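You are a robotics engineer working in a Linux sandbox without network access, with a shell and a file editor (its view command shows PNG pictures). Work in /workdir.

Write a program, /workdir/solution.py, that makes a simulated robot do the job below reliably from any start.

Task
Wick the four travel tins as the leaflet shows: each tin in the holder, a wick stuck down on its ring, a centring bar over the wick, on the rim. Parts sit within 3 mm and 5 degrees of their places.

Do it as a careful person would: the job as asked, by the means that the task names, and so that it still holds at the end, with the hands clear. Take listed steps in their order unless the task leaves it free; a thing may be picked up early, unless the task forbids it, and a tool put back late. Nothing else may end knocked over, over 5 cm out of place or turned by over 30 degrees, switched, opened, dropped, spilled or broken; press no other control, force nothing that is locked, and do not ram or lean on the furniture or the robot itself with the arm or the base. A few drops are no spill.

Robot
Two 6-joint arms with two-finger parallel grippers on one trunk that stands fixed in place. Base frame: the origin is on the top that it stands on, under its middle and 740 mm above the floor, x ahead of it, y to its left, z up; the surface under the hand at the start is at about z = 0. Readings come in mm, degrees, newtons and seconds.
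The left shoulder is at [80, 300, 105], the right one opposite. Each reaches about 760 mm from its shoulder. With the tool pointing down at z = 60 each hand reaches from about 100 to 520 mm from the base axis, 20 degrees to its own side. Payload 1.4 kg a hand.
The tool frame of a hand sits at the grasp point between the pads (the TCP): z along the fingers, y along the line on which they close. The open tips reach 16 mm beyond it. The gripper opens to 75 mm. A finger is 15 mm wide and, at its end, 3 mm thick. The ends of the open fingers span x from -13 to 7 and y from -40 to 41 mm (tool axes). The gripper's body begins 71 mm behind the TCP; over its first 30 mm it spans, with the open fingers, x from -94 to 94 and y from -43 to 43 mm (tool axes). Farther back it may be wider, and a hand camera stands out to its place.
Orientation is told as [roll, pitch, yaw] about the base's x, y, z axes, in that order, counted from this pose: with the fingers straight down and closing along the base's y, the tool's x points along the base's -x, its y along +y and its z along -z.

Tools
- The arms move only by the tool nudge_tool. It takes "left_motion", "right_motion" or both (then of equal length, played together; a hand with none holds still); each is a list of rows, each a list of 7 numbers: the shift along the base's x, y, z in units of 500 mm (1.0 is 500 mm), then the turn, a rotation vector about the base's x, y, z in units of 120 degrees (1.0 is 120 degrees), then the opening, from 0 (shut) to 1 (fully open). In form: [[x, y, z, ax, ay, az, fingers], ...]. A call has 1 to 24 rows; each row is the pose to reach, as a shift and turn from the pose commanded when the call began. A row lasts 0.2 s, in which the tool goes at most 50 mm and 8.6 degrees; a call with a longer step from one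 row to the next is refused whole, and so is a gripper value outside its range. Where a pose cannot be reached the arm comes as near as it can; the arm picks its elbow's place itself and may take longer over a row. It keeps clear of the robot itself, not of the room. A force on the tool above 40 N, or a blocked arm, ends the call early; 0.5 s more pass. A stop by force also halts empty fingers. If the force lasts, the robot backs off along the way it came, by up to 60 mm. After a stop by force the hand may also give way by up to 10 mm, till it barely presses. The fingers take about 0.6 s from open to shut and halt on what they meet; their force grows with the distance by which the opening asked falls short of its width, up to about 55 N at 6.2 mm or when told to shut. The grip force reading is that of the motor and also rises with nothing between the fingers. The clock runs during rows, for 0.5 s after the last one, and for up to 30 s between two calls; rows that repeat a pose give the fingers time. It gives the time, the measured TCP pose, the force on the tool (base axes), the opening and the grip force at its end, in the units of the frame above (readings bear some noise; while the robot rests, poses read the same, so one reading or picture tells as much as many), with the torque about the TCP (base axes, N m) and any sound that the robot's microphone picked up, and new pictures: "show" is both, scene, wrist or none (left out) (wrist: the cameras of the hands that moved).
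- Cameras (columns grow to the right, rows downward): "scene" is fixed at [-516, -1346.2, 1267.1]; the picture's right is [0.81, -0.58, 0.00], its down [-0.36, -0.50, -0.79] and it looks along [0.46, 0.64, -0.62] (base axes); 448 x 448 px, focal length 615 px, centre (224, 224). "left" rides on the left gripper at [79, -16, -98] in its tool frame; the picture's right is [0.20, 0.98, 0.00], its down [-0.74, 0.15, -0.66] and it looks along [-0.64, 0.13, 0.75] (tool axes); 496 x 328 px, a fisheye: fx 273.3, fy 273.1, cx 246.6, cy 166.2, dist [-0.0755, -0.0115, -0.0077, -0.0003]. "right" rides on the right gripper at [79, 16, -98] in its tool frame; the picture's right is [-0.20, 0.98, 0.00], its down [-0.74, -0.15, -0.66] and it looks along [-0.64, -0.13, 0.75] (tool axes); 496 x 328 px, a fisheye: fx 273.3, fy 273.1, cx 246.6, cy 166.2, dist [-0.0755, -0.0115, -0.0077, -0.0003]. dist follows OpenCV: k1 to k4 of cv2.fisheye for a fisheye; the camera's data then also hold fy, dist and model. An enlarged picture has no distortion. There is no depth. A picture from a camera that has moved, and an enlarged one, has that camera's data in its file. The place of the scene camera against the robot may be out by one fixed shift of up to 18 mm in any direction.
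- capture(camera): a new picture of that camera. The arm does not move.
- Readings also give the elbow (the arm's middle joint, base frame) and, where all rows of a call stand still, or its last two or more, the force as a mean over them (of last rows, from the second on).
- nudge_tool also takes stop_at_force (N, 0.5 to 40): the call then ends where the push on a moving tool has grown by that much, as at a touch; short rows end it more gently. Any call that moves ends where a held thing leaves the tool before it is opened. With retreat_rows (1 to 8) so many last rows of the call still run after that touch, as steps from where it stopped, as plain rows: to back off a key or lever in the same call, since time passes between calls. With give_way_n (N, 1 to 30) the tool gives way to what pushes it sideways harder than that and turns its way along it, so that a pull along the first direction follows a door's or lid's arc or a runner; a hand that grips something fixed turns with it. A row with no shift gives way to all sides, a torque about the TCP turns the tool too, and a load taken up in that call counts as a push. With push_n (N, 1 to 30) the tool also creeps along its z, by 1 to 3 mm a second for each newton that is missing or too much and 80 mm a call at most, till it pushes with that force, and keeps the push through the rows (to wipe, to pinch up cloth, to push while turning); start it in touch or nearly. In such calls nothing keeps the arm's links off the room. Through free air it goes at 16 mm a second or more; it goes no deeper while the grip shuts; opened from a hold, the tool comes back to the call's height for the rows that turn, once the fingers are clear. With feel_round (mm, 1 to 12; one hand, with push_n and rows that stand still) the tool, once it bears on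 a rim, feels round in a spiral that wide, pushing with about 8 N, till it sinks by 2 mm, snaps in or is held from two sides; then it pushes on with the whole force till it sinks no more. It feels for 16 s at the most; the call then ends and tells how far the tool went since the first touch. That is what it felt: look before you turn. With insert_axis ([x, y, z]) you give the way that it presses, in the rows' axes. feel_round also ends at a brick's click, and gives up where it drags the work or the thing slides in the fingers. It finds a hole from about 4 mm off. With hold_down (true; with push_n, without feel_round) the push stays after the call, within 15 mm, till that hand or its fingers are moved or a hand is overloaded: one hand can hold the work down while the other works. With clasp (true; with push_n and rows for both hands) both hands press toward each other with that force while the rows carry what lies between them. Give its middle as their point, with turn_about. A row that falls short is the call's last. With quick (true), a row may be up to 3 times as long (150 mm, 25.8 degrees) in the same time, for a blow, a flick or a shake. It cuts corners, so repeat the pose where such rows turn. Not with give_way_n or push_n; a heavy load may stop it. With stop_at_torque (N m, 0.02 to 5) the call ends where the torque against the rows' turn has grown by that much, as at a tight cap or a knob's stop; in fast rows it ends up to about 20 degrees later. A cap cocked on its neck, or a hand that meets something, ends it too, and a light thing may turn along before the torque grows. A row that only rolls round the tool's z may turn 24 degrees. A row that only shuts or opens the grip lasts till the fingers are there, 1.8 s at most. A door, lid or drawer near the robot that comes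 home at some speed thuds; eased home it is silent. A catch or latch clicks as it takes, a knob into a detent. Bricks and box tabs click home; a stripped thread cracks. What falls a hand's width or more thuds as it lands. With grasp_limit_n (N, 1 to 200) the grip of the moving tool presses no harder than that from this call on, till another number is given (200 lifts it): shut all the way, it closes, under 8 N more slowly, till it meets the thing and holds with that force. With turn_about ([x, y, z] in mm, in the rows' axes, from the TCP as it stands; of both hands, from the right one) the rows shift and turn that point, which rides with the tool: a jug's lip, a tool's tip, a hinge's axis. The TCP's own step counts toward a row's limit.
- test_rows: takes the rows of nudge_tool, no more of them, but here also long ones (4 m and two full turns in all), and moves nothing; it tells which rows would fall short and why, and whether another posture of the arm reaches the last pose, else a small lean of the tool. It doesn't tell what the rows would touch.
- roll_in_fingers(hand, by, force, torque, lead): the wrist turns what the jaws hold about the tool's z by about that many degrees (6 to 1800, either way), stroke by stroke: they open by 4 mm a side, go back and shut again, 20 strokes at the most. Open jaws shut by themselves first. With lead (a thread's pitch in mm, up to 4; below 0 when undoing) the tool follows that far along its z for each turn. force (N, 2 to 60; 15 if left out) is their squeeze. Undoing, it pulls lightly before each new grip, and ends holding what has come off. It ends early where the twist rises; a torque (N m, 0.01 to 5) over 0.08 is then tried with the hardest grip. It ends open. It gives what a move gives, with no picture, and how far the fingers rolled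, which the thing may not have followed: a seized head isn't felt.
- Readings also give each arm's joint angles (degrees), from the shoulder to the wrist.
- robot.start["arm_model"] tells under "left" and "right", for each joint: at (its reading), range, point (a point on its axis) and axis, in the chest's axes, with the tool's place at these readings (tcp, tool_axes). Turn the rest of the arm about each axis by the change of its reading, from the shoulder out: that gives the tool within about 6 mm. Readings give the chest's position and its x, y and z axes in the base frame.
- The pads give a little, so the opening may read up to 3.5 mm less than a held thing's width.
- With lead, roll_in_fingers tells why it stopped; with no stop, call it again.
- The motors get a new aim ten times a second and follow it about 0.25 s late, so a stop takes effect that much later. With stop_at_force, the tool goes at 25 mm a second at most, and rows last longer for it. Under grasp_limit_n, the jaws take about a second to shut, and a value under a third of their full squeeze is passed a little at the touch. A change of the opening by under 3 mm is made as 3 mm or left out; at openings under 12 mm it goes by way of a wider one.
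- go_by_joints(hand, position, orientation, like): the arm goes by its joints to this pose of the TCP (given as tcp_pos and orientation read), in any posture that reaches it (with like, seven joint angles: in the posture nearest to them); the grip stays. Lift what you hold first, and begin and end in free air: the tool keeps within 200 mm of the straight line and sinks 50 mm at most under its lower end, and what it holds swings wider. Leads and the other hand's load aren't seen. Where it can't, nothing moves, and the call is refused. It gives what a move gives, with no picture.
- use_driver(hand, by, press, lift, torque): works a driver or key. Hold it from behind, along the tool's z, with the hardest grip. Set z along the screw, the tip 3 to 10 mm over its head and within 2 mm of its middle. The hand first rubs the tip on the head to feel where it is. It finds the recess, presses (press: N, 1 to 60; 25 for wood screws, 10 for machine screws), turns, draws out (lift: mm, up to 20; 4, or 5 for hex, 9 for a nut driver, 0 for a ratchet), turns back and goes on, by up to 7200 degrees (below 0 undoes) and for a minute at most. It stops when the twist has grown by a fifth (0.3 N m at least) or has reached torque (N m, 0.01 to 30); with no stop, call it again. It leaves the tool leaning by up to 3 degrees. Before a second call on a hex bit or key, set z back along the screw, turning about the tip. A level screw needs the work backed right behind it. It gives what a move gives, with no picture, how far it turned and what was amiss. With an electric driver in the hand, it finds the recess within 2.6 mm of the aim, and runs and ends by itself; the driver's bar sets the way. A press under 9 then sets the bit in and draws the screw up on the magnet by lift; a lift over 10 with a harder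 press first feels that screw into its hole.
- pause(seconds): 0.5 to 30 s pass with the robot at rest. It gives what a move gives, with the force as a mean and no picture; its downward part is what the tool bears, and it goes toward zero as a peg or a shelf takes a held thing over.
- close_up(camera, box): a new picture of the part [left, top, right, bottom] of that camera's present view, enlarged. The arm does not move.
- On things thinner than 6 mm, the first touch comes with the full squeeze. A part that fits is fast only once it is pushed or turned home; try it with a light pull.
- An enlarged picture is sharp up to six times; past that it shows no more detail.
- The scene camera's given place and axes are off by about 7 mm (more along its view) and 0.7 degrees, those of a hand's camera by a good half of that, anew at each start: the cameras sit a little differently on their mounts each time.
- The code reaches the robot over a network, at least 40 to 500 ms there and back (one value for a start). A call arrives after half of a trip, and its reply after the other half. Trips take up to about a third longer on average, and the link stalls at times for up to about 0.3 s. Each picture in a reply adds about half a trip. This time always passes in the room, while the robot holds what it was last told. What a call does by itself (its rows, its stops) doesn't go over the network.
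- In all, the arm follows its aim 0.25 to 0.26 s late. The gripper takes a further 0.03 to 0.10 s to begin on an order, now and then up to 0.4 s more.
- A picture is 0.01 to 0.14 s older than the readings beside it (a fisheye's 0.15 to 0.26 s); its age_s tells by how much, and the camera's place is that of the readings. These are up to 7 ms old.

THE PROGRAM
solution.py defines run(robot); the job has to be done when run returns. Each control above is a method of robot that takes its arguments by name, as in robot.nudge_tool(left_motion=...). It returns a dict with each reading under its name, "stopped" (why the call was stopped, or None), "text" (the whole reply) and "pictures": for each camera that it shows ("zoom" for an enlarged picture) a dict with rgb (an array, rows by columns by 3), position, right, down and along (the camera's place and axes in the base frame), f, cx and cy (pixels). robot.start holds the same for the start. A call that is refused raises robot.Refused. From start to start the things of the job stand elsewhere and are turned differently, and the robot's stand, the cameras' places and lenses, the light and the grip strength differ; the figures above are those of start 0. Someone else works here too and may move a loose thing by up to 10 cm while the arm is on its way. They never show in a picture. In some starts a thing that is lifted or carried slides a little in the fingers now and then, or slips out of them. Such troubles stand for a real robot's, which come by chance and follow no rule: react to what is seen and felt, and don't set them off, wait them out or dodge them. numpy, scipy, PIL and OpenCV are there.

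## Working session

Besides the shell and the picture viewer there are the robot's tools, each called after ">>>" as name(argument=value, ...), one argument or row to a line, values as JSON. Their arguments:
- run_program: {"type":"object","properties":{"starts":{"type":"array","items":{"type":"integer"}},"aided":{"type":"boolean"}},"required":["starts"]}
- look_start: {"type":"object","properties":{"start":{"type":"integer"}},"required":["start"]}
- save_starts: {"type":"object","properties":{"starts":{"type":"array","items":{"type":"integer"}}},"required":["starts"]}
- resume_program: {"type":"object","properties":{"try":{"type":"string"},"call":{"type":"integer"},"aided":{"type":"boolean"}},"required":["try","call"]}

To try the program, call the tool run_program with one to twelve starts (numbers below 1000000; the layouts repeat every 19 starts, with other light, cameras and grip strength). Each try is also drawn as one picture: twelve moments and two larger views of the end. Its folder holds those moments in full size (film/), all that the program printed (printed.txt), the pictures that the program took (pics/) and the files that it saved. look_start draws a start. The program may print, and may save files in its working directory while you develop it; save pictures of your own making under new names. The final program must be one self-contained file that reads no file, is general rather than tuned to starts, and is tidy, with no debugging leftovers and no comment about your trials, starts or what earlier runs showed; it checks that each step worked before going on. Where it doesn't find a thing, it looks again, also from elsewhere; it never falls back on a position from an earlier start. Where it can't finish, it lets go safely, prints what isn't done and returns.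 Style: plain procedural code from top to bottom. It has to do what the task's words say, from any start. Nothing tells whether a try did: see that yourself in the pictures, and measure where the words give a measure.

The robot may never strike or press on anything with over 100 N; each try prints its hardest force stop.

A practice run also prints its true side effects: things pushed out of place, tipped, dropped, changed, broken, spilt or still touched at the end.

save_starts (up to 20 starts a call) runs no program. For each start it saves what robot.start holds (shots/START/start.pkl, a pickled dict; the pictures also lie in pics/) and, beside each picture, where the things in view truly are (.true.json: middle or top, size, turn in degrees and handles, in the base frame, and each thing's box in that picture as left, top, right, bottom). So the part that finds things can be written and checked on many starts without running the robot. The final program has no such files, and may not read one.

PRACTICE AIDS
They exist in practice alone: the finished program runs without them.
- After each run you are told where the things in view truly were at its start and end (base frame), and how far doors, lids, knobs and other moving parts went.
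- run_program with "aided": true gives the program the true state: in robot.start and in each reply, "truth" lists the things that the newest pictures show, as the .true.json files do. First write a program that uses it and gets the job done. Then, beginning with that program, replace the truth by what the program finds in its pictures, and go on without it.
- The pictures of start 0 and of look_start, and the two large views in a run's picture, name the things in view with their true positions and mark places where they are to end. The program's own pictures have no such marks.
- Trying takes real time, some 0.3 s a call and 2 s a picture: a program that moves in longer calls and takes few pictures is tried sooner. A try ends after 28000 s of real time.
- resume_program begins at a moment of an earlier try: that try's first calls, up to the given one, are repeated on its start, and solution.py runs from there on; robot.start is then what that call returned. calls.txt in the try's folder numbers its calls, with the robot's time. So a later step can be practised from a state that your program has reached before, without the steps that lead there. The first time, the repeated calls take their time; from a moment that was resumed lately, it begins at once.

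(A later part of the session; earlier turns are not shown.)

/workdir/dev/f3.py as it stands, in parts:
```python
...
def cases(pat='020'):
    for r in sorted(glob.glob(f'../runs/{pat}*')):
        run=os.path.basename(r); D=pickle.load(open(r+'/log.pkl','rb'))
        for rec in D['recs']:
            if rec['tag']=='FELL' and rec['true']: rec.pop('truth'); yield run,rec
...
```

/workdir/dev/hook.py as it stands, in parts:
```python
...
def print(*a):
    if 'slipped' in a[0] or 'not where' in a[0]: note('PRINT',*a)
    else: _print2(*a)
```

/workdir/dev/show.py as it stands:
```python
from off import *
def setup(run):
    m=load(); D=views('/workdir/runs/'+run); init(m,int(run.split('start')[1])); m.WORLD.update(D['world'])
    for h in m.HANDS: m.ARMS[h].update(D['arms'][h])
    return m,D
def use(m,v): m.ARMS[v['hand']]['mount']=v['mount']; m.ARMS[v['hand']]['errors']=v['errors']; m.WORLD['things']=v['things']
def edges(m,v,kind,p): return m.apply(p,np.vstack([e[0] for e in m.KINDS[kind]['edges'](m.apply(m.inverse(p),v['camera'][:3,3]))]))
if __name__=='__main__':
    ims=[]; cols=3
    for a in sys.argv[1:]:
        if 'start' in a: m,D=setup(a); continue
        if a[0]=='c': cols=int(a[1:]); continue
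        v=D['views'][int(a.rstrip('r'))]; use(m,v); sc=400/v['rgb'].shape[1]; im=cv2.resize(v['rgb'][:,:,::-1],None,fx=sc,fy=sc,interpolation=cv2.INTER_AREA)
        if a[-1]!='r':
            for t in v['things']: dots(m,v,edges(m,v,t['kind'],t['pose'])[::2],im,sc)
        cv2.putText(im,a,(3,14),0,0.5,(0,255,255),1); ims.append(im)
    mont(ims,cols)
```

```bash
cd /workdir/dev; cat p5_plan.py
```

```text
# ---------------------------------------------------------------- planning

TURNS, TILTS = np.arange(0, 360, 15), np.array([-20, -10, 0, 6, 11, 17, 23, 29, 35])
NO_WAY, DETOUR = 1000.0, 60.0


def hand_balls(hand, opening):
    """Balls (x, y, z, radius) in the tool's frame that the hand fills."""
    finger = [(2, 2, 13, 3), (-1, 3, 3, 6), (-5, 6, -10, 10), (-11, 10, -28, 17), (-18, 14, -48, 23), (-25, 15, -62, 27)]
    balls = [(x, side * (opening / 2 + y), z, radius) for x, y, z, radius in finger for side in (-1, 1)]
    balls += [(x, side * 18, -92, 31) for x in (-20, -65) for side in (-1, 1)]
    return np.array(balls + [(-44, 0, -135, 40), (-44, 0, -175, 45), (35, 0, -105, 25), (*ARMS[hand]["mount"][:2, 3], -105, 30)])


def blocks_of(things):
    """What stands on the table, as rows of x, y, yaw, half length, half width, rounding and top."""
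    placed = [(WORLD["holder"], (45, 195, 0, HOLDER_TOP)), (WORLD["plate"], (100, 30, 0, PLATE_TOP))]
    placed += [(thing["pose"], block) for thing in things for block in KINDS[thing["kind"]]["blocks"]]
    return [(*pose[:2, 3], bearing(pose[:, 0]), *block[:3], pose[2, 3] + block[3]) for pose, block in placed]


def distances(points, blocks):
    """From each point to each block."""
    x, y, yaw, length, width, rounding, top = np.array(blocks).T
    east, north = points[..., :1] - x, points[..., 1:2] - y
    along = abs(east * np.cos(np.radians(yaw)) + north * np.sin(np.radians(yaw))) - length
    across = abs(north * np.cos(np.radians(yaw)) - east * np.sin(np.radians(yaw))) - width
    beside = np.hypot(np.maximum(along, 0), np.maximum(across, 0)) - rounding
    above = points[..., 2:] - top
    return np.hypot(np.maximum(beside, 0), np.maximum(above, 0)) + np.minimum(np.maximum(beside, above), 0)


def map_clutter(views):
    """Note how far each place lies from what is neither bare table nor a part of the job."""
    grid, shares = top_view(views, 0, cell=5)
    known = distances(grid, blocks_of(WORLD["things"])).min(-1) < 14
    other = (shares[..., SEEN] - shares[..., GREEN] > 0.6) & ~known
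    other = cv2.morphologyEx(other.astype(np.uint8), cv2.MORPH_OPEN, np.ones((11, 11), np.uint8)) > 0
    WORLD["clutter"] = 5 * (distance_transform_edt(~other) - distance_transform_edt(other))
    WORLD["seen"] = shares[..., SEEN]


def from_map(name, points):
    cells = (points[..., :2] - TABLE_MIDDLE + TABLE_HALF) / 5
    return map_coordinates(WORLD[name], np.moveaxis(cells, -1, 0), order=1, mode="nearest")


def crowding(hand, poses, balls, things):
    """For each tool pose a cost for coming near to anything, and the least clearance."""
    points = balls[:, :3] @ poses[:, :3, :3].transpose(0, 2, 1) + poses[:, None, :3, 3]
    other = HANDS[hand == "left"]
    robot = [(*base_of(hand)[:2], 0, 0, 0, 53, 135), (*base_of(other)[:2], 0, 0, 0, 65, 450),
             (*(base_of(hand) + base_of(other))[:2] / 2 - [60, 0], 0, 0, 0, 50, 600)]
    clear = (distances(points, blocks_of(things) + robot) - balls[:, 3:]).min(1)
    beside = from_map("clutter", points) - balls[:, 3]
    clear = np.c_[clear, (beside + points[..., 2] / 2.7).min(1) - 3]
    cost = np.square(np.maximum(0, 20 - clear)).sum(1) / 8 + np.maximum(0, 25 - beside.min(1)) / 6
    return cost, clear.min(1)


def pose_costs(hand, tools, shifts, opening, things):
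    """A cost for each tool pose, by its joint limits and its clearance there and at some shifts from there."""
    poses = np.array([tools] * len(shifts))
    for row, shift in zip(poses, shifts):
        row[:, :3, 3] += shift
    angles, margin = posture(hand, poses.reshape(-1, 4, 4))
    cost, clear = crowding(hand, poses.reshape(-1, 4, 4), hand_balls(hand, opening), things)
    cost += np.square(np.maximum(0, 9 - margin)) / 2 + np.square(angles[:, 5] / 40) + NO_WAY * ((margin < 2) | (clear < 0))
    return cost.reshape(len(shifts), -1).max(0)


def grip_pose(kind, pose, turned, tilt):
    """The tool's pose on an upright thing. Unless in line with a bar, the fingers stay above its arms."""
    tips = KINDS[kind]["tips"] if turned % KINDS[kind]["period"] == 0 else ARM_TOP + 2
    pads = tips + 8 * np.cos(np.radians(tilt)) + 6 * abs(np.sin(np.radians(tilt)))
    return tool_pose(pose[:3, 3] + [0, 0, pads], bearing(pose[:, 0]) + turned, tilt) @ frame([0, 0, -8])


def backed_off(tool, by=52):
    return tool @ frame([0, 0, -by])


def misses_at(kind, pose):
    """The attempts that failed to take a thing of this kind from about here."""
    return [miss for miss in WORLD["misses"] if miss["kind"] == kind and np.linalg.norm((miss["pose"] - pose)[:2, 3]) < 25]


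def grip_costs(hand, kind, pose, things, gap=0):
    """Costs of all turns and tilts of the tool on a thing at this pose, which is carried to or from a gap above it."""
    if np.linalg.norm(pose[:3, 3] - base_of(hand)) > 640:
        return np.full((len(TURNS), len(TILTS)), NO_WAY)
    tools = np.array([grip_pose(kind, pose, turned, tilt) for turned in TURNS for tilt in TILTS])
    shifts = [0, -52 * tools[:, :3, 2], [0, 0, max(gap, 12)]]
    costs = pose_costs(hand, tools, shifts, KINDS[kind]["opening"], things)
    for neighbour in (thing for thing in things if thing["kind"] == kind == "wick"):
        apart = neighbour["pose"][:3, 3] - pose[:3, 3]
        costs += 25 * ((abs(tools[:, :3, 1] @ apart) < 20) & (np.linalg.norm(apart) < 70))
    for miss in misses_at(kind, pose):
        costs += 15 * (miss["hand"] == hand) * (tools[:, :3, 1] @ miss["tool"][:3, 1] > 0.7)
    return costs.reshape(len(TURNS), len(TILTS))


def best_grip(kind, taking, putting):
    """The cost, turn and tilt of the best grip for both taking a thing and putting it down, in any of its like turns."""
    like = range(0, len(TURNS), KINDS[kind]["period"] // 15)
    costs = taking + np.min([np.roll(putting, step, 0) for step in like], 0) + np.square((TILTS - KINDS[kind]["tilt"]) / 5)
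    costs += 8 * (TURNS % KINDS[kind]["period"] > 0)[:, None]
    turned, tilt = np.unravel_index(costs.argmin(), costs.shape)
    return costs[turned, tilt], TURNS[turned], TILTS[tilt]


def others(thing=None, index=None):
    """All things but this one and those in this pocket."""
    return [each for each in WORLD["things"] if each is not thing and (index is None or each["pocket"] != index)]


def seat(kind, index, holder=None):
    """The pose that a thing is to have in a pocket."""
    return (WORLD["holder"] if holder is None else holder) @ frame([0, (index - 1.5) * POCKET_PITCH, KINDS[kind]["seat"]])


def plan_transfer(kind, things, pockets):
    """Choose the next thing and its pocket. Gives the hand, the thing, the turn and tilt of the grip, and the pose and pocket to go to."""
    taking = [{hand: grip_costs(hand, kind, thing["pose"], others(thing)) for hand in HANDS} for thing in things]
    putting = [{hand: grip_costs(hand, kind, seat(kind, index), others(index=index), KINDS[kind]["gaps"][0]) for hand in HANDS}
               for index in pockets]
    plans = [[min((*best_grip(kind, take[hand], put[hand]), hand) for hand in HANDS) for put in putting] for take in taking]
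    costs = np.array([[plan[0] for plan in row] for row in plans]) + [[20 * len(misses_at(kind, thing["pose"]))] for thing in things]
    pairs = sorted(zip(*linear_sum_assignment(np.minimum(costs, 2 * DETOUR))), key=lambda pair: costs[pair])
    for row, column in pairs:
        cost, turned, tilt, hand = plans[row][column]
        if cost > DETOUR and kind != "wick":
            detour = plan_detour(things[row], taking[row], putting[column])
            if detour[0] + DETOUR / 2 < min(cost, NO_WAY):
                return detour[1:]
        if cost < NO_WAY:
            return hand, things[row], turned, tilt, seat(kind, pockets[column]), pockets[column]
    return None


def plan_mending(thing):
    """The plan for taking hold of a thing that sits wrongly in its pocket."""
    kind, index = thing["kind"], thing["pocket"]
    _, turned, tilt, hand = min((*best_grip(kind, *(grip_costs(hand, kind, pose, others(index=index))
                                                    for pose in (thing["pose"], seat(kind, index)))), hand) for hand in HANDS)
    return hand, thing, turned, tilt, seat(kind, index), index


def free_places(thing, hands):
    """Poses on bare table for setting a thing down, those handiest to these hands first."""
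    places = np.array([(x, y, 0.0) for x in range(100, 480, 20) for y in range(-600, 600, 20)])
    room = np.minimum(distances(places, blocks_of(others(thing))).min(1), from_map("clutter", places) - 20)
    cost = sum(np.square((np.linalg.norm(places - base_of(hand), axis=1) - 310) / 60) for hand in hands)
    cost += np.square(np.maximum(0, 85 - room) / 10)
    cost[(room < 50) | (from_map("seen", places) < 0.9)] = np.inf
    poses = []
    while cost.min() < np.inf and len(poses) < 3:
        place = places[cost.argmin()]
        poses.append(frame(place, turn([0, 0, bearing(place - base_of(hands[-1]))])))
        cost[np.linalg.norm(places - place, axis=1) < 70] = np.inf
    return poses


def plan_detour(thing, taking, putting):
    """The best plan for setting a thing down on the way, to be taken anew; its cost comes first."""
    kind, plans = thing["kind"], [(NO_WAY,)]
    for giver in (hand for hand in HANDS if taking[hand].min() < NO_WAY):
        taker = min(HANDS, key=lambda hand: best_grip(kind, 0, putting[hand])[0])
        for pose in free_places(thing, (giver, taker)):
            cost, turned, tilt = best_grip(kind, taking[giver], grip_costs(giver, kind, pose, others(thing), 40))
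            cost += best_grip(kind, grip_costs(taker, kind, pose, others(thing)), putting[taker])[0]
            plans.append((cost, giver, thing, turned, tilt, pose, None))
    return min(plans, key=lambda plan: plan[0])


def best_putting(hand, pose, index, gap):
    """Of the like turns of a pose, the one in which the hand can best put down what it holds."""
    thing = ARMS[hand]["held"]
    poses = np.array([pose @ frame(rotation=turn([0, 0, angle])) for angle in range(0, 360, KINDS[thing["kind"]]["period"])])
    tools = poses @ inverse(thing["grip"])
    costs = pose_costs(hand, tools, [0, -52 * tools[:, :3, 2], [0, 0, gap]], KINDS[thing["kind"]]["opening"], others(thing, index))
    if costs.min() > 1.5 * NO_WAY:
        raise Setback(f"the {thing['kind']} cannot be put down as it is held")
    return poses[costs.argmin()]


def outlooks_round(place):
    """The hand whose camera can best see a place from all sides, and up to four poses for that."""
    rounds = []
    for hand in HANDS:
        tools = np.array([tool_pose([*place[:2], 15], heading, tilt) @ frame([40, 0, -160]) for heading in TURNS for tilt in (-5, 5, 15, 25)])
        costs = pose_costs(hand, tools, [0], 75, others())
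        sights = unit((tools @ ARMS[hand]["mount"])[:, :3, 3] - [*place[:2], 15])
        chosen, total = [], 0
        while len(chosen) < 4 and costs.min() < NO_WAY:
            chosen.append(costs.argmin())
            total += costs.min()
            costs = costs + 2 * np.maximum(0, 50 - np.degrees(np.arccos(np.minimum(sights @ sights[chosen[-1]], 1))))
        outlooks = sorted(tools[chosen], key=lambda tool: posture(hand, tool)[0][0, 5])
        rounds.append((total + NO_WAY * (4 - len(chosen)) + 20 * ARMS[hand]["parked"], hand, outlooks))
    return min(rounds, key=lambda each: each[0])[1:]


def swing(hand, angles):
    """Go to these joint readings, turning all joints evenly."""
    start = read_angles(hand)
    poses = forward(hand, np.linspace(start, angles, 9))[0]
    steps = np.array([difference(*pair) for pair in zip(poses[1:], poses)])
    count = 8 * max(np.linalg.norm(steps[:, :3], axis=1).max() / 36, np.linalg.norm(steps[:, 3:], axis=1).max() / 7)
    follow(hand, forward(hand, np.linspace(start, angles, int(count) + 2)[1:])[0])


def drawn_in(hand, pose, height, pull):
    """Joint readings for a pose that is raised to a height and pulled towards the middle of the arm's reach."""
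    out = (pose[:3, 3] - base_of(hand)) * [1, 1, 0]
    shift = unit(out) * np.clip(270 - np.linalg.norm(out), -pull, pull) + [0, 0, max(0, height - pose[2, 3])]
    limits = ARMS[hand]["range"]
    return np.clip(posture(hand, shifted(pose, shift))[0][0], limits[:, 0] + 2.5, limits[:, 1] - 2.5)


def travel(hand, goal):
    """Go to a pose by the best of several routes over what stands on the table."""
    arm = ARMS[hand]
    arm["parked"] = False
    balls = hand_balls(hand, WORLD["now"][hand + "_opening"])
    if arm["held"]:
        load = apply(arm["held"]["grip"], np.vstack(KINDS[arm["held"]["kind"]]["bodies"]))
        balls = np.vstack([balls, np.c_[load, np.ones(len(load))]])
    start, end = read_angles(hand), drawn_in(hand, goal, 0, 0)
    routes = [[start, end]]
    for height in (0, 105, 150, 205):
        first, last = ([drawn_in(hand, pose, height, pull) for pull in (0, 50, 150)] for pose in (true_pose(hand), goal))
        routes += [[start, a, *corner, b, end] for a in first for b in last
                   for corner in ([], [np.r_[a[0], b[1:]]], [np.r_[b[0], a[1:]]])]

    def route_cost(route):
        counts = [int(abs(b - a).max() / 2.5) + 2 for a, b in zip(route, route[1:])]
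        angles = np.vstack([np.linspace(a, b, count) for a, b, count in zip(route, route[1:], counts)])
        poses = true_poses(hand, angles, arm["errors"])
        cost, clear = crowding(hand, poses, balls, others(arm["held"]))
        lowest = (poses[:, 2, :3] @ balls[:, :3].T + poses[:, 2, 3:] - balls[:, 3]).min(1)
        cost += np.square(np.maximum(0, 48 - lowest)) / 8 + np.maximum(0, 38 - angles[:, 2]) + 200 * (clear < 4)
        steps = np.linalg.norm(np.diff(poses[:, :3, 3], axis=0), axis=1) + np.linalg.norm(np.diff(poses[:, :3, 0], axis=0), axis=1) * 80
        return steps @ (2 + cost[1:]) + 60 * len(route)

    for angles in min(routes, key=route_cost)[1:]:
        if abs(angles - read_angles(hand)).max() > 1:
            swing(hand, angles)
        if abs(angles - read_angles(hand)).max() > 15:
            raise Setback(f"the {hand} arm was held up on its way")
```

```bash
cd /workdir/dev; cat p6_steps.py dbg.py
```

```text
# ---------------------------------------------------------------- looking over the table

# Poses about an arm's base: distance, angle towards the other arm, height, turn of the tool and its tilt.
OUTLOOKS = [(230, -45, 170, 85, 0), (200, -70, 170, 0, 2), (200, -35, 170, 0, 2), (200, 0, 170, 0, 2), (200, 30, 170, 0, 2),
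            (210, 55, 170, 15, 2), (230, 45, 170, -85, 0), *((330, angle, 210, 0, 18) for angle in (60, 35, 10, -15, -40, -65))]
DRAWN_BACK, PARKED = (240, -20, 180, 0, 5), (240, -60, 180, 0, 5)


def around(hand, distance, angle, height, turned, tilt):
    side = 1 if hand == "right" else -1
    return tool_pose(base_of(hand) + turn([0, 0, side * angle]) @ [distance, 0, height], side * (angle + turned), tilt)


def park(hand):
    if not ARMS[hand]["parked"]:
        travel(hand, around(hand, *PARKED))
        ARMS[hand]["parked"] = True


def survey():
    """Look over the whole table with both hands, learn the arms' errors from the holder, and find the parts."""
    views = {hand: [] for hand in HANDS}
    for hand in HANDS:
        move(hand, around(hand, *DRAWN_BACK))
    for hand in HANDS:
        set_fingers(hand, 75)
        for outlook in [*OUTLOOKS, PARKED]:
            swing(hand, posture(hand, around(hand, *outlook))[0][0])
            if outlook != PARKED:
                views[hand].append(look(hand))
        ARMS[hand]["parked"] = True
        find_fingertips(hand, views[hand])
        calibrate(hand)
        learn_table_colour(hand, views[hand])
    every = views["left"] + views["right"]
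    for view in every:
        update_camera(view)
    holders = spot_holder(every)
    if not holders:
        raise Setback("the holder was not found")
    WORLD["holder"] = holders[0][1] @ frame(rotation=turn([0, 0, -90]))
    points = apply(WORLD["holder"], np.vstack([edge[0] for edge in holder_edges()]))

    def shown(view):
        places = project(view, points)
        visible = in_picture(view, places) & (sample(colour_classes(view)[..., SEEN], places) > 0)
        return (visible * 300 / np.linalg.norm(points - view["camera"][:3, 3], axis=1)).sum()

    for view in sorted(every, key=shown, reverse=True):
        if shown(view) > 30:
            sight_holder(view)
    if not all(ARMS[hand]["views"] for hand in HANDS):
        raise Setback("the holder's edges were not made out")
    for view in every:
        update_camera(view)
    for kind in KINDS:
        take_stock(kind, every)
    map_clutter(every)


def ground(places):
    """The height of what a loose thing stands on at each place."""
    blocks = np.array(blocks_of([]))
    return np.maximum(0, np.where(distances(places * [1, 1, 0], blocks) <= 0, blocks[:, -1], 0).max(-1))


def upright(pose, height):
    return frame([*pose[:2, 3], height], turn([0, 0, bearing(pose[:, 0])]))


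def loose(kind):
    return [thing for thing in WORLD["things"] if thing["kind"] == kind and thing["pocket"] is None]


def given_up(thing):
    return thing["pocket"] is None and len(misses_at(thing["kind"], thing["pose"])) > 2


def take_stock(kind, views, middle=TABLE_MIDDLE, half=TABLE_HALF):
    """Put what the views show within a window in the place of the loose things that were noted there."""
    if kind == "wick":
        plates = spot_plate(views, middle, np.add(half, 150))
        WORLD["plate"] = plates[0][1] if plates else WORLD["plate"]
    gone = [thing for thing in loose(kind) if (abs(thing["pose"][:2, 3] - middle[:2]) < half).all()]
    WORLD["things"] = [thing for thing in WORLD["things"] if not any(thing is each for each in gone)]
    for _, pose in KINDS[kind]["spot"](views, middle, np.add(half, 50)):
        known = [thing for thing in WORLD["things"] if thing["kind"] == kind]
        if sum(not given_up(thing) for thing in known) < 4 and all(np.linalg.norm(thing["pose"][:2, 3] - pose[:2, 3]) > 30 for thing in known):
            failures = [thing["failures"] for thing in gone if np.linalg.norm(thing["pose"][:2, 3] - pose[:2, 3]) < 30]
            level = ground(pose[:3, 3])
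            WORLD["things"].append({"kind": kind, "pose": upright(pose, level), "level": level, "pocket": None,
                                    "astray": False, "failures": sum(failures)})


def look_round(place, body=None):
    """Pictures of a place from several sides, enlarged ones if a body of points is given."""
    hand, outlooks = outlooks_round(place)
    park(HANDS[hand == "left"])
    set_fingers(hand, 75)
    views = []
    for outlook in outlooks:
        travel(hand, outlook)
        views.append(look(hand) if body is None else look_closer(hand, body))
    return views


def look_again(kind, place=None):
    """Look anew for things of a kind, round a place or else all over the table."""
    outlooks = [(hand, around(hand, *outlook)) for hand in HANDS for outlook in OUTLOOKS]
    if place is not None:
        def off_target(outlook):
            camera = outlook[1] @ ARMS[outlook[0]]["mount"]
            aim = camera[:3, 3] - camera[:3, 2] * camera[2, 3] / camera[2, 2] * 0.75
            return np.linalg.norm(aim[:2] - place[:2])
        hand = min(HANDS, key=lambda hand: np.linalg.norm(place - base_of(hand)) + 100 * ARMS[hand]["parked"])
        own = [outlook for outlook in outlooks if outlook[0] == hand]
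        outlooks = [outlook for outlook in own if off_target(outlook) <= sorted(map(off_target, own))[3]]
    views = []
    for hand, pose in outlooks:
        park(HANDS[hand == "left"])
        set_fingers(hand, 75)
        travel(hand, pose)
        views.append(look(hand))
    take_stock(kind, views, *(() if place is None else (place, (130, 130))))


# ---------------------------------------------------------------- taking and putting down

def size_up(hand, thing):
    """Measure a thing that stands in front of the hand, and learn from its height. Tells whether it is there."""
    guess = upright(thing["pose"], thing["level"])
    for _ in range(2):
        view = look_closer(hand, np.vstack(bodies_of(dict(thing, pose=guess))), 16)
        pose, share = measure(view, thing["kind"], guess, (5, 5, 3.5, 0.6, 0.6, 6))
        note("size_up", share, difference(pose, guess))
        if share < 0.55:
            return False
        if np.linalg.norm(pose[:3, 3] - guess[:3, 3]) < 7:
            break
        middle = np.vstack(bodies_of(dict(thing, pose=pose))).mean(0)
        levelled = seen_at(view["camera"][:3, 3], middle[None], middle[2] - pose[2, 3] + thing["level"])[0]
        guess = upright(shifted(pose, levelled - middle), thing["level"])
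    seen = inverse(view["camera"]) @ pose
    learn_from(view, np.array([0, 0, guess[2, 3] - pose[2, 3], 0, 0, 0]), np.diag([1e5, 1e5, 3, 1e5, 1e5, 1e5]))
    thing["pose"] = view["camera"] @ seen
    return True


def close_on(hand, thing):
    """Shut the fingers on a thing, which they draw to their middle."""
    set_fingers(hand, 0, grasp_limit_n=30)
    if not grips(hand, thing["kind"]):
        raise Setback(f"the fingers missed the {thing['kind']}")
    thing["grip"] = inverse(true_pose(hand)) @ thing["pose"]
    thing["grip"][1, 3] = 0
    thing.update(pocket=None, origin=upright(thing["pose"], thing["level"]))
    ARMS[hand]["held"] = thing


def approach(hand, kind, pose, turned, tilt):
    """Bring the open hand over a thing's place, with the other hand out of the way."""
    park(HANDS[hand == "left"])
    set_fingers(hand, KINDS[kind]["opening"])
    travel(hand, backed_off(grip_pose(kind, pose, turned, tilt)))


def take(hand, thing, turned, tilt):
    """Bring the fingers round a thing, measuring it on the way, and shut them."""
    kind = thing["kind"]
    approach(hand, kind, thing["pose"], turned, tilt)
    there = size_up(hand, thing)
    for _ in range(2):
        goal = grip_pose(kind, thing["pose"], turned, tilt)
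        if not there or posture(hand, np.array([goal, backed_off(goal, 40)]))[1].min() < 0:
            break
        settle(hand, backed_off(goal, 40), 3)
        move(hand, goal, stop_at_force=14)
        there = size_up(hand, thing)
        goal = grip_pose(kind, thing["pose"], turned, tilt)
        if there and np.linalg.norm(goal[:3, 3] - true_pose(hand)[:3, 3]) < 9:
            settle(hand, goal, 1.5)
            close_on(hand, thing)
            return
        move(hand, backed_off(true_pose(hand), 45))
    raise Setback(f"the {kind} is not where it was")


def lift(hand):
    tool = true_pose(hand)
    follow(hand, [reading_for(hand, pose) for pose in (shifted(tool, [0, 0, 10]), backed_off(tool, 30), backed_off(tool))])


def measure_held(view, thing):
    """Find how the thing sits in the fingers by now."""
    tool = view["camera"] @ inverse(ARMS[view["hand"]]["mount"])
    for sizes in ((1.5, 0.7, 2, 0.8, 1, 6), (5, 1, 6, 2, 10, 14)):
        pose, share = measure(view, thing["kind"], tool @ thing["grip"], sizes, pivot=tool)
        note("held", share, difference(inverse(tool) @ pose, thing["grip"]))
        if share > 0.55:
            thing["pose"], thing["grip"] = pose, inverse(tool) @ pose
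            return


def measure_tin(view, index, bodies):
    """The pose of the tin in a pocket, lined up with the holder, or None if it is not there."""
    guess = seat("tin", index)
    pose, share = measure(view, "tin", guess, (2.5, 2.5, 1.5, 0.5, 0.5, 0.1), bodies)
    note("tin", share, difference(pose, guess))
    return frame(pose[:3, 3], guess[:3, :3]) if share > 0.45 else None


def aim(hand, place, index, gap):
    """Bring the held thing to a gap above its place, as the hand's camera shows both. Gives the place as seen."""
    thing = ARMS[hand]["held"]
    kind = thing["kind"]
    for _ in range(3):
        points = np.vstack(bodies_of(thing))
        if index is not None and kind == "tin":
            holder = sight_holder(look(hand))
            note("holder", None if holder is None else difference(holder, WORLD["holder"]))
            place = place if holder is None else frame(seat(kind, index, holder)[:3, 3], place[:3, :3])
        elif index is not None:
            points = np.vstack([points, *bodies_of(in_pocket(index)["tin"])])
        view = look_closer(hand, points)
        measure_held(view, thing)
        if index is not None and kind != "tin":
            tin = measure_tin(view, index, bodies_of(thing))
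            if tin is not None:
                place = frame(apply(tin, [0, 0, KINDS[kind]["seat"] - POCKET_FLOOR]), place[:3, :3])
            elif gap == KINDS[kind]["gaps"][0]:
                in_pocket(index)["tin"].update(pocket=None, astray=True)
                raise Setback(f"no tin is seen under the {kind}")
        if KINDS[kind]["period"] < 180:
            place = upright(frame(place[:3, 3], thing["pose"][:3, :3]), place[2, 3])
        goal = shifted(place, [0, 0, gap]) @ inverse(thing["grip"])
        miss = difference(shifted(place, [0, 0, gap]), thing["pose"])
        note("aim", gap, miss, dict(kind=kind, pose=thing["pose"], place=place, camera=view["camera"]))
        settle(hand, goal, 2)
        if np.linalg.norm(miss) < 6:
            break
    return place


def lower(hand, place, gaps, force):
    """Ease the held thing down through these gaps, then on till it bears. Gives how far above the place it ends."""
    thing = ARMS[hand]["held"]
    for gap in gaps:
        move(hand, shifted(place, [0, 0, gap]) @ inverse(thing["grip"]))
    note("crept", difference(thing["pose"], place))
    for beyond in (4, 6, 8):
        reply = move(hand, shifted(place, [0, 0, -beyond]) @ inverse(thing["grip"]), stop_at_force=force)
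        height = thing["pose"][2, 3] - place[2, 3]
        note("lower", bool(reply["stopped"]), difference(thing["pose"], place), reply[hand + "_wrist_force"])
        if reply["stopped"] and (height < 3.5 or beyond > 4):
            break
    return height


def let_go(hand):
    thing, ARMS[hand]["held"] = ARMS[hand]["held"], None
    set_fingers(hand, KINDS[thing["kind"]]["opening"])
    move(hand, backed_off(true_pose(hand)))


def stick_down(hand):
    """Press the held wick's tab on. Tells whether the force showed that it bears."""
    for _ in range(4):
        force = play(hand, [shifted(read_pose(hand), [0, 0, -2])] * 3)[hand + "_wrist_force"]
        note("stick", force)
        if force[2] > 7:
            return True
    return False


def inspect(hand, thing, index):
    """Look whether a thing is in a pocket in front of the hand. If so, note it there, and what share of the tolerance it is off."""
    kind = thing["kind"]
    place = seat(kind, index)
    if kind == "tin":
        holder = sight_holder(look(hand))
        place = place if holder is None else seat(kind, index, holder)
    near = np.linalg.norm(thing["pose"][:3, 3] - place[:3, 3]) < 8
    thing["pose"] = upright(thing["pose"] if near else place, place[2, 3])
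    view = look_closer(hand, np.vstack([*bodies_of(thing), apply(seat("tin", index), KINDS["tin"]["bodies"][0])]))
    if kind != "tin":
        tin = measure_tin(view, index, bodies_of(thing))
        place = place if tin is None else shifted(tin, [0, 0, KINDS[kind]["seat"] - POCKET_FLOOR])
    for angle in range(0, KINDS[kind]["period"], 20):
        guess = upright(thing["pose"], place[2, 3]) @ frame(rotation=turn([0, 0, angle]))
        pose, share = measure(view, kind, guess, (2, 2, 1.5 if kind == "tin" else 0.3, 2, 2, 6))
        miss = apply(inverse(place), pose[:3, 3])
        lean = np.degrees(np.arccos(min(1, pose[:3, 2] @ place[:3, 2])))
        twist = wrap(bearing(pose[:, 0]) - bearing(place[:, 0]), 180) if kind == "bar" else 0
        note("sits", share, miss, lean, twist, dict(kind=kind, pose=pose, place=place, camera=view["camera"]))
        if share > 0.55:
            off = max(np.hypot(*miss[:2]) / 3, abs(miss[2]) / 5, lean / 5, abs(twist) / 5)
            thing.update(pose=pose, pocket=index, level=KINDS[kind]["seat"], off=off, stuck=False)
            return True
    thing["pocket"] = None
    return False


def bring_over(hand, index):
    """Carry the held thing to its pocket, and line it up high above its place."""
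    thing = ARMS[hand]["held"]
    high = KINDS[thing["kind"]]["gaps"][0]
    place = best_putting(hand, seat(thing["kind"], index), index, high)
    travel(hand, shifted(place, [0, 0, high]) @ inverse(thing["grip"]))
    return aim(hand, place, index, high)


def put_in(hand, place, index):
    """Put the held thing in its place in a pocket, from above it."""
    thing = ARMS[hand]["held"]
    kind = thing["kind"]
    _, low, entry = KINDS[kind]["gaps"]
    for _ in range(4):
        move(hand, shifted(place, [0, 0, low]) @ inverse(thing["grip"]), stop_at_force=8)
        place = aim(hand, place, index, low)
        if lower(hand, place, range(low - 2, entry - 1, -2), 8) < 4 or kind == "wick":
            stuck = kind == "wick" and stick_down(hand)
            let_go(hand)
            if not inspect(hand, thing, index):
                raise Setback(f"the {kind} is not seen in its place")
            thing["stuck"] = stuck
            return
    raise Setback(f"the {kind} does not go into its place")


def put_down(hand, pose):
    """Set the held thing down at a pose outside the pockets."""
    thing = ARMS[hand]["held"]
    place = best_putting(hand, pose, None, 50)
    travel(hand, shifted(place, [0, 0, 50]) @ inverse(thing["grip"]))
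    lower(hand, aim(hand, place, None, 12), [], 5)
    thing["level"] = pose[2, 3]
    let_go(hand)


def transfer(hand, thing, turned, tilt, pose, index):
    """Take a thing and put it in a pocket, or without one at a pose on the table."""
    inside = thing["pocket"] is not None
    thing["astray"] = True
    WORLD["misses"].append(dict(thing, hand=hand, tool=grip_pose(thing["kind"], thing["pose"], turned, tilt)))
    take(hand, thing, turned, tilt)
    WORLD["misses"].pop()
    if not inside:
        lift(hand)
    if index is None:
        put_down(hand, pose)
    else:
        put_in(hand, best_putting(hand, pose, index, 0) if inside else bring_over(hand, index), index)
    thing["astray"] = False


# ---------------------------------------------------------------- the job

def free_hands():
    """Set down what is held, a wick where it came from, and draw the fingers back from the work."""
    for hand in HANDS:
        thing = ARMS[hand]["held"]
        if thing:
            kind = thing["kind"]
            rise = KINDS[kind]["seat"] + KINDS[kind]["gaps"][0] - thing["pose"][2, 3]
            move(hand, shifted(true_pose(hand), [0, 0, max(rise, 0)]))
            put_down(hand, thing["origin"] if kind == "wick" else [*free_places(thing, [hand]), thing["origin"]][0])
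        elif ARMS[hand]["opening"] == 0:
            set_fingers(hand, min(75, WORLD["now"][hand + "_opening"] + 30))
            move(hand, backed_off(true_pose(hand), 30))


def waiting(kind):
    """The pockets whose turn it is for this kind of thing."""
    before = list(KINDS)[:list(KINDS).index(kind)]
    return [index for index in range(4) if kind not in in_pocket(index) and all(each in in_pocket(index) for each in before)]


def find_again(thing):
    """Look for a thing that went astray, first in a pocket that it was over, then round about."""
    kind, place = thing["kind"], thing["pose"][:3, 3]
    thing.update(pocket=None, astray=False, failures=thing["failures"] + 1)
    for index in waiting(kind):
        if np.linalg.norm((pocket(index) - place)[:2]) < 45:
            hand, _, turned, tilt, pose, _ = plan_mending(dict(thing, pose=seat(kind, index), pocket=index))
            approach(hand, kind, pose, turned, tilt)
            if inspect(hand, thing, index):
                return
    look_again(kind, place)


def needs_mending(thing):
    if thing["pocket"] is None or thing["failures"] > 4:
        return False
    if thing["kind"] == "wick":
        return not thing["stuck"]
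    return thing["off"] > (0.57 if thing["kind"] == "bar" and thing["failures"] < 3 else 0.8)


def next_plan(kind):
    for thing in WORLD["things"]:
        if thing["kind"] == kind and needs_mending(thing):
            thing["failures"] += 1
            return plan_mending(thing)
    things = [thing for thing in loose(kind) if not given_up(thing)]
    return plan_transfer(kind, things, waiting(kind)) if waiting(kind) and things else None


def next_step(searches):
    """Do what comes next in the leaflet's order, or look for its parts. Tells whether there was anything to do."""
    free_hands()
    for thing in [thing for thing in WORLD["things"] if thing["astray"]]:
        find_again(thing)
    for kind in KINDS:
        plan = next_plan(kind)
        if plan:
            note("PLAN", kind, plan[0], plan[1]["pose"][:2, 3], *plan[2:4], plan[4][:2, 3], plan[5])
            transfer(*plan)
            return True
        if waiting(kind) and searches[kind] < 2:
            searches[kind] += 1
            look_again(kind)
            return True
    return False


def withdraw():
    """Let go of whatever is held, and take the hands away."""
    for _ in range(3):
        try:
            free_hands()
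            for hand in HANDS:
                park(hand)
            return
        except Setback as setback:
            print(f"Trying again: {setback}.")


def report():
    faults = []
    for index in range(4):
        things = in_pocket(index)
        faults += [f"pocket {index + 1} has no {kind}" for kind in KINDS if kind not in things]
        faults += [f"the {kind} in pocket {index + 1} may be off its place" for kind in things if things[kind]["off"] > 1]
        if "wick" in things and not things["wick"]["stuck"]:
            faults.append(f"the wick in pocket {index + 1} may not be stuck down")
    print("Not done: " + "; ".join(faults) + "." if faults else "All four tins are wicked.")


def run(robot):
    WORLD.update(robot=robot, now=robot.start, things=[], misses=[], plate=frame([0, 0, -1000]))
    for hand in HANDS:
        set_up_arm(hand)
    for _ in range(3):
        try:
            survey()
            break
        except Setback as setback:
            print(f"Trying again: {setback}.")
    else:
        print("Not done: the holder was not found, and nothing was moved.")
        return
    note("STOCK", [len(loose(kind)) for kind in KINDS])
    searches = dict.fromkeys(KINDS, 0)
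    for _ in range(50):
        try:
            if not next_step(searches):
                break
        except Setback as setback:
            print(f"Trying again: {setback}.")
    withdraw()
    report()


import pickle as _pk, traceback as _tb, time as _time
np.set_printoptions(suppress=True,linewidth=200,precision=1)
_LOG=[]; _NOTES=[]; _VIEWS=[]
_call=call
def call(name, **a):
    r=_call(name, **a)
    _LOG.append((name,a,{k:v for k,v in r.items() if k not in('pictures','arm_model')}))
    if r.get('stopped') and 'stop_at_force' not in a: note('STOPPED',r['stopped'])
    extra=[l for l in r['text'].split('\n') if not l.startswith(('left_','right_','chest','clock','stop')) and 'joints allow' not in l and l.strip()]
    if extra and name=='nudge_tool': note('TEXT',extra)
    return r
_RECS=[]
def note(*a):
    if isinstance(a[-1],dict): _RECS.append(dict(a[-1],tag=a[0],args=a[1:-1],n=len(_LOG),v=len(_VIEWS)-1,truth=_LOG[-1][2].get('truth'))); a=a[:-1]
    _NOTES.append(f"{len(_LOG)} v{len(_VIEWS)-1} t{WORLD['now']['clock']:.0f} "+' '.join(f'{x:.2f}' if isinstance(x,float) else str(x) for x in a))
_as_view=as_view
def as_view(hand,picture):
    v=_as_view(hand,picture); v['n']=len(_LOG)
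    d={k:x for k,x in v.items() if k!='image'}; d['mount']=ARMS[hand]['mount'].copy(); d['errors']=ARMS[hand]['errors'].copy(); d['things']=[dict(t) for t in WORLD['things']]
    d['rgb']=cv2.imencode('.png',v['rgb'])[1]
    _VIEWS.append(d)
    return v
_print=print
def print(*a): note('PRINT',*a); _print(len(_LOG),*a)
_run=run
def run(robot):
    t0=_time.process_time()
    try: _run(robot)
    except Exception: print(_tb.format_exc()[-700:])
    finally:
        _print('clock',WORLD['now']['clock'],'calls',len(_LOG),'views',len(_VIEWS),'cpu',round(_time.process_time()-t0))
        open('notes.txt','w').write('\n'.join(_NOTES)+'\n')
        _pk.dump(dict(log=_LOG,recs=_RECS,views=_VIEWS,arms={h:{k:v for k,v in a.items() if k!='views'} for h,a in ARMS.items()},world={k:v for k,v in WORLD.items() if k not in('robot','now')}),open('log.pkl','wb'))
```

```bash
cd /workdir/dev; cat f3.py hook.py hook_data.py build_hook.sh sub.py; ls /workdir /workdir/tries 2>/dev/null | head -80
```

```text
from show import *
import os
from multiprocessing import Pool
def cases(pat='020'):
    for r in sorted(glob.glob(f'../runs/{pat}*')):
        run=os.path.basename(r); D=pickle.load(open(r+'/log.pkl','rb'))
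        for rec in D['recs']:
            if rec['tag']=='FELL' and rec['true']: rec.pop('truth'); yield run,rec
_c={}
def prep(run):
    if _c.get('run')!=run:
        sh=_c['m'].SHAPES if 'm' in _c else None
        _c['m'],_c['D']=setup(run); _c['run']=run
        if sh: _c['m'].SHAPES=sh
    return _c['m'],_c['D']
def crop(m,v,kind,pose,c,txt,n=150):
    q=m.project(v,c); h=v['f']/np.linalg.norm(c-v['camera'][:3,3])*60; s=n/2/h
    im=cv2.warpAffine(np.ascontiguousarray(v['rgb'][:,:,::-1]),np.array([[s,0,n/2-(q[0]-.5)*s],[0,s,n/2-(q[1]-.5)*s]]),(n,n))
    for p in (m.outline_places(v,kind,pose[None])[0][0]-q)*s+n/2:
        if abs(p).max()<999: cv2.circle(im,(int(p[0]*16),int(p[1]*16)),10,(255,0,255),-1,cv2.LINE_AA,4)
    cv2.putText(im,txt,(2,11),0,0.38,(0,255,255),1); return im
def one(a):
    run,rec=a; m,D=prep(run); t=rec['true']; kind=rec['kind']; close=MODE=='close'
    V=[D['views'][i] for i in rec['close' if close else 'views']]; use(m,V[0]); t0=time.time()
    p,s=m.find_lying(V,kind,t['mine']+[4,-3,0] if close else rec['place']*[1,1,0],25 if close else 150)
    b=np.vstack(m.KINDS[kind]['bodies']); c=m.apply(p,(b.min(0)+b.max(0))/2); tilt=np.degrees(np.arccos(np.clip(p[2,2],-1,1)))
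    d=np.linalg.norm(c-t['mine']); ok=d<8 and abs(tilt-t['tilt'])<12
    return ok,f"{run[-2:]}/{rec['views'][0]} {kind} t{t['tilt']}>{tilt:.0f} d{d:.0f} s{s:.2f}{'' if ok else ' BAD'}",[crop(m,v,kind,p,t['mine'],f"{run[-2:]}/{rec['views'][0]} {s:.2f}") for v in V],time.time()-t0
if __name__=='__main__':
    MODE=sys.argv[1]; C=[(r,c) for r,c in cases(sys.argv[3] if len(sys.argv)>3 else '020') if c['kind'] in sys.argv[2] and (MODE!='close' or c['close'])]
    with Pool(2) as P: R=P.map(one,C,chunksize=max(1,len(C)//4))
    print(' | '.join(r[1] for r in R)); print(sum(r[0] for r in R),'of',len(R),'time',np.median([r[3] for r in R]))
    ims=[i for r in R if not r[0] for i in r[2]][:64]
    if ims: mont(ims,8)


# dev only: let things go in mid-carry
_rng=np.random.default_rng(); _DROP={'left':None,'chance':dict(tin=CH_TIN,wick=CH_WICK,bar=CH_BAR),'n':0}
_call2=call
def call(name, **a):
    hand='left' if 'left_motion' in a else 'right'
    if name=='nudge_tool' and _DROP['left'] is not None and ARMS[hand]['held']:
        rows=a[hand+'_motion']; k=_DROP['left']; _DROP['left']-=len(rows)
        if k<len(rows):
            _DROP['left']=None; _DROP['n']+=1; op=min(1,(WORLD['now'][hand+'_opening']+22)/75)
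            if _rng.random()<0.5:
                ax=read_pose(hand)[:3,1]*_rng.choice([-1,1])+read_pose(hand)[:3,0]*_rng.uniform(-1,1); ax=unit(ax*[1,1,0])*8/120; b=np.array(rows[k])
                rows=rows[:k+1]+[list(b+np.r_[0,0,min(j,3)*0.02,ax*j,0]) for j in range(1,7)]; k=len(rows); rows+=[rows[-1]]*3
            rows=[r if i<k else r[:6]+[op] for i,r in enumerate(rows[:k+3])]
            a[hand+'_motion']=rows; _call2(name,**a); note('DROP',ARMS[hand]['held']['kind'],k)
            _call2(name,**{hand+'_motion':[[0,0,0.08,0,0,0,op]]})
            return _call2(name,**{hand+'_motion':[[0]*7]*2})
    return _call2(name,**a)
_lift=lift
def lift(hand):
    t=ARMS[hand]['held']; _DROP['left']=None
    if _rng.random()<_DROP['chance'][t['kind']] and not t.get('dropped') and _DROP['n']<MAXDROPS: _DROP['left']=int(_rng.integers(3,20))
    _lift(hand)
_lower=lower
def lower(*a): _DROP['left']=None; return _lower(*a)
_put_in=put_in
def put_in(*a): _DROP['left']=None; return _put_in(*a)
_print2=print
def print(*a):
    if 'slipped' in a[0] or 'not where' in a[0]: note('PRINT',*a)
    else: _print2(*a)
_NM={'tin':'travel tin','wick':'tabbed wick','bar':'centring bar'}
_find_again=find_again
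def find_again(thing):
    kind=thing['kind']; place=thing['pose'][:3,3].copy(); thing.update(pocket=None,astray=False)
    WORLD['things']=others(thing); v0=len(_VIEWS); n0=len(_LOG)
    views=look_round(place)
    T={tuple(t['centre']):t for n,a,r in _LOG[n0:] for t in r.get('truth') or [] if t['name']==_NM[kind]}
    H=WORLD['holder']; hc=min([(320,-75),(220,125),(320,-275),(320,-175)],key=lambda c:np.linalg.norm(H[:2,3]-c)); R=H[:3,:3]*np.sign(H[0,0]); R[2,2]=1
    mine=lambda c:R@(np.array(c)-[*hc,0])+H[:3,3]
    T=[(mine(c),t) for c,t in T.items() if all(np.linalg.norm((mine(c)-o['pose'][:3,3])[:2])>14 for o in WORLD['things'] if o['kind']==kind)]
    if not T: note('FELL',kind,'unseen',dict(kind=kind,place=place,views=list(range(v0,len(_VIEWS))),true=None)); print('fell',kind,'unseen'); return
    c,t=min(T,key=lambda x:np.linalg.norm((x[0]-place)[:2]))
    v1=len(_VIEWS)
    if t['tilt']>3: cc=c+_rng.normal(size=3)*4; look_round(cc,cylinder(50,-20,20)+cc)
    note('FELL',kind,c,t['tilt'],dict(kind=kind,place=place,views=list(range(v0,v1)),close=list(range(v1,len(_VIEWS))),true=dict(t,mine=c)))
    pass
    lev=ground(c); pose=frame([*c[:2],lev],turn([0,0,t['yaw']]))
    new=dict(thing,pose=pose,level=lev); WORLD['things'].append(new)
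    for i in waiting(kind):
        if np.linalg.norm((pocket(i)-c)[:2])<3 and t['tilt']<3: new.update(pose=seat(kind,i),pocket=i,off=0,stuck=False,level=KINDS[kind]['seat']); return
    if t['tilt']>3 or abs(t['foot_top_z'][0]-lev)>2:
        WORLD['misses']+=[dict(new,hand='left',tool=np.eye(4))]*3
def look_again(kind,place=None): pass
cd /workdir/dev; (cat p[0-9]_*.py dbg.py; sed "s/CH_TIN/$1/;s/CH_WICK/$2/;s/CH_BAR/$3/;s/MAXDROPS/$4/" hook.py; [ -n "$5" ] && cat $5) > ../solution.py; python3 -c "import ast;ast.parse(open('../solution.py').read())"
def sub(f,*pairs):
    s=open(f).read()
    for a,b in zip(pairs[::2],pairs[1::2]):
        assert s.count(a)==1,(f,a,s.count(a)); s=s.replace(a,b)
    open(f,'w').write(s)
def between(f,a,b,new):
    s=open(f).read(); i=s.index(a); j=s.index(b,i+1) if b else len(s); open(f,'w').write(s[:i]+new+s[j:])
/workdir:
dev
pics
runs
shots
solution.py
start0
```

```bash
cd /workdir/dev; cat show.py; cp -r . /tmp/dev_backup_$(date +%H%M) 2>/dev/null; ls ../runs | tail -30 | tr '\n' ' '; cat > /tmp/q.py <<'E'
import sys; sys.path.insert(0,'/workdir/dev')
from f3 import *
for r,c in cases('020'):
    t=c['true']; print(r[-2:],c['views'][0],c['kind'],'tilt',t['tilt'],'mine',t['mine'].round(),'off',np.linalg.norm((t['mine']-c['place'])[:2]).round(),len(c['views']),len(c['close']),end=' | ')
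E
python3 /tmp/q.py
```

```text
from off import *
def setup(run):
    m=load(); D=views('/workdir/runs/'+run); init(m,int(run.split('start')[1])); m.WORLD.update(D['world'])
    for h in m.HANDS: m.ARMS[h].update(D['arms'][h])
    return m,D
def use(m,v): m.ARMS[v['hand']]['mount']=v['mount']; m.ARMS[v['hand']]['errors']=v['errors']; m.WORLD['things']=v['things']
def edges(m,v,kind,p): return m.apply(p,np.vstack([e[0] for e in m.KINDS[kind]['edges'](m.apply(m.inverse(p),v['camera'][:3,3]))]))
if __name__=='__main__':
    ims=[]; cols=3
    for a in sys.argv[1:]:
        if 'start' in a: m,D=setup(a); continue
        if a[0]=='c': cols=int(a[1:]); continue
        v=D['views'][int(a.rstrip('r'))]; use(m,v); sc=400/v['rgb'].shape[1]; im=cv2.resize(v['rgb'][:,:,::-1],None,fx=sc,fy=sc,interpolation=cv2.INTER_AREA)
        if a[-1]!='r':
            for t in v['things']: dots(m,v,edges(m,v,t['kind'],t['pose'])[::2],im,sc)
        cv2.putText(im,a,(3,14),0,0.5,(0,255,255),1); ims.append(im)
    mont(ims,cols)
017_start66 017_start70 018_start105 018_start71 018_start72 018_start73 018_start74 018_start75 018_start77 018_start80 018_start86 018_start89 018_start92 018_start93 019_start19 019_start21 019_start22 019_start24 019_start25 019_start26 019_start28 019_start30 020_start27 020_start29 020_start31 020_start33 020_start34 020_start35 020_start36 020_start37 27 60 wick tilt 0 mine [ 372. -251.   45.] off 22.0 4 0 | 27 71 wick tilt 90 mine [ 279. -393.   23.] off 102.0 4 4 | 27 91 bar tilt 135 mine [ 269. -407.   16.] off 52.0 4 4 | 27 106 bar tilt 180 mine [315. -60.  43.] off 59.0 4 4 | 29 28 tin tilt 0 mine [253. 372.  19.] off 30.0 4 0 | 29 58 tin tilt 22 mine [148. 147.  28.] off 24.0 4 4 | 29 74 wick tilt 105 mine [273. 108.  12.] off 27.0 4 4 | 29 85 wick tilt 48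 mine [229. 152.  52.] off 6.0 4 4 | 29 95 wick tilt 52 mine [196. 274.  44.] off 83.0 4 4 | 29 105 bar tilt 0 mine [ 335. -220.   11.] off 44.0 4 0 | 31 36 tin tilt 0 mine [274. 261.  19.] off 60.0 4 0 | 31 68 wick tilt 88 mine [ 396. -269.    9.] off 53.0 4 4 | 31 79 wick tilt 0 mine [ 291. -138.   55.] off 10.0 4 0 | 33 28 tin tilt 14 mine [ 296. -304.   31.] off 64.0 4 4 | 33 38 tin tilt 0 mine [375.  97.  19.] off 42.0 4 0 | 33 61 tin tilt 81 mine [ 375. -122.   31.] off 28.0 4 4 | 33 81 bar tilt 0 mine [ 331. -197.   20.] off 42.0 4 0 | 33 87 bar tilt 90 mine [ 205. -101.    9.] off 32.0 4 4 | 33 97 bar tilt 0 mine [ 323. -180.   20.] off 32.0 4 0 | 33 104 bar tilt 90 mine [ 410. -457.    9.] off 50.0 4 4 | 34 27 tin tilt 0 mine [150. -62.  19.] off 94.0 4 0 | 34 41 tin tilt 0 mine [322. 258.  19.] off 10.0 4 0 | 34 63 tin tilt 0 mine [441.  59.  19.] off 8.0 4 0 | 34 97 bar tilt 123 mine [ 386. -251.   13.] off 57.0 4 4 | 34 107 bar tilt 0 mine [ 307. -379.   11.] off 29.0 4 0 | 35 36 tin tilt 0 mine [ 403.  855. -721.] off 762.0 4 0 | 35 50 tin tilt 0 mine [354. 116.  19.] off 65.0 4 0 | 35 74 wick tilt 86 mine [363. -66.  17.] off 44.0 4 4 | 35 89 bar tilt 180 mine [ 336. -441.   11.] off 24.0 4 4 | 35 104 bar tilt 0 mine [ 316. -124.   48.] off 0.0 4 0 | 35 111 bar tilt 0 mine [ 388. -444.   11.] off 41.0 4 0 | 35 117 bar tilt 179 mine [374. -45.  17.] off 62.0 4 4 | 36 36 tin tilt 0 mine [275. 262.  19.] off 82.0 4 0 | 36 86 bar tilt 0 mine [ 332. -637.   11.] off 140.0 4 0 | 36 92 bar tilt 180 mine [ 422. -360.   11.] off 84.0 4 4 | 36 103 bar tilt 0 mine [ 349. -650.   11.] off 108.0 4 0 | 36 125 bar tilt 90 mine [ 370. -237.    9.] off 30.0 4 4 | 37 36 tin tilt 0 mine [322.  16.  35.] off 30.0 4 0 | 37 42 tin tilt 0 mine [166. -24.  19.] off 71.0 4 0 | 37 63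 tin tilt 26 mine [323.  37.  29.] off 21.0 4 4 | 37 89 bar tilt 180 mine [ 344. -401.   11.] off 39.0 4 4 | 37 99 bar tilt 180 mine [ 327. -120.   17.] off 127.0 4 4 | 37 110 bar tilt 0 mine [ 404. -354.   11.] off 13.0 4 0 | 37 117 bar tilt 0 mine [ 313. -321.   48.] off 61.0 4 0 | 
```

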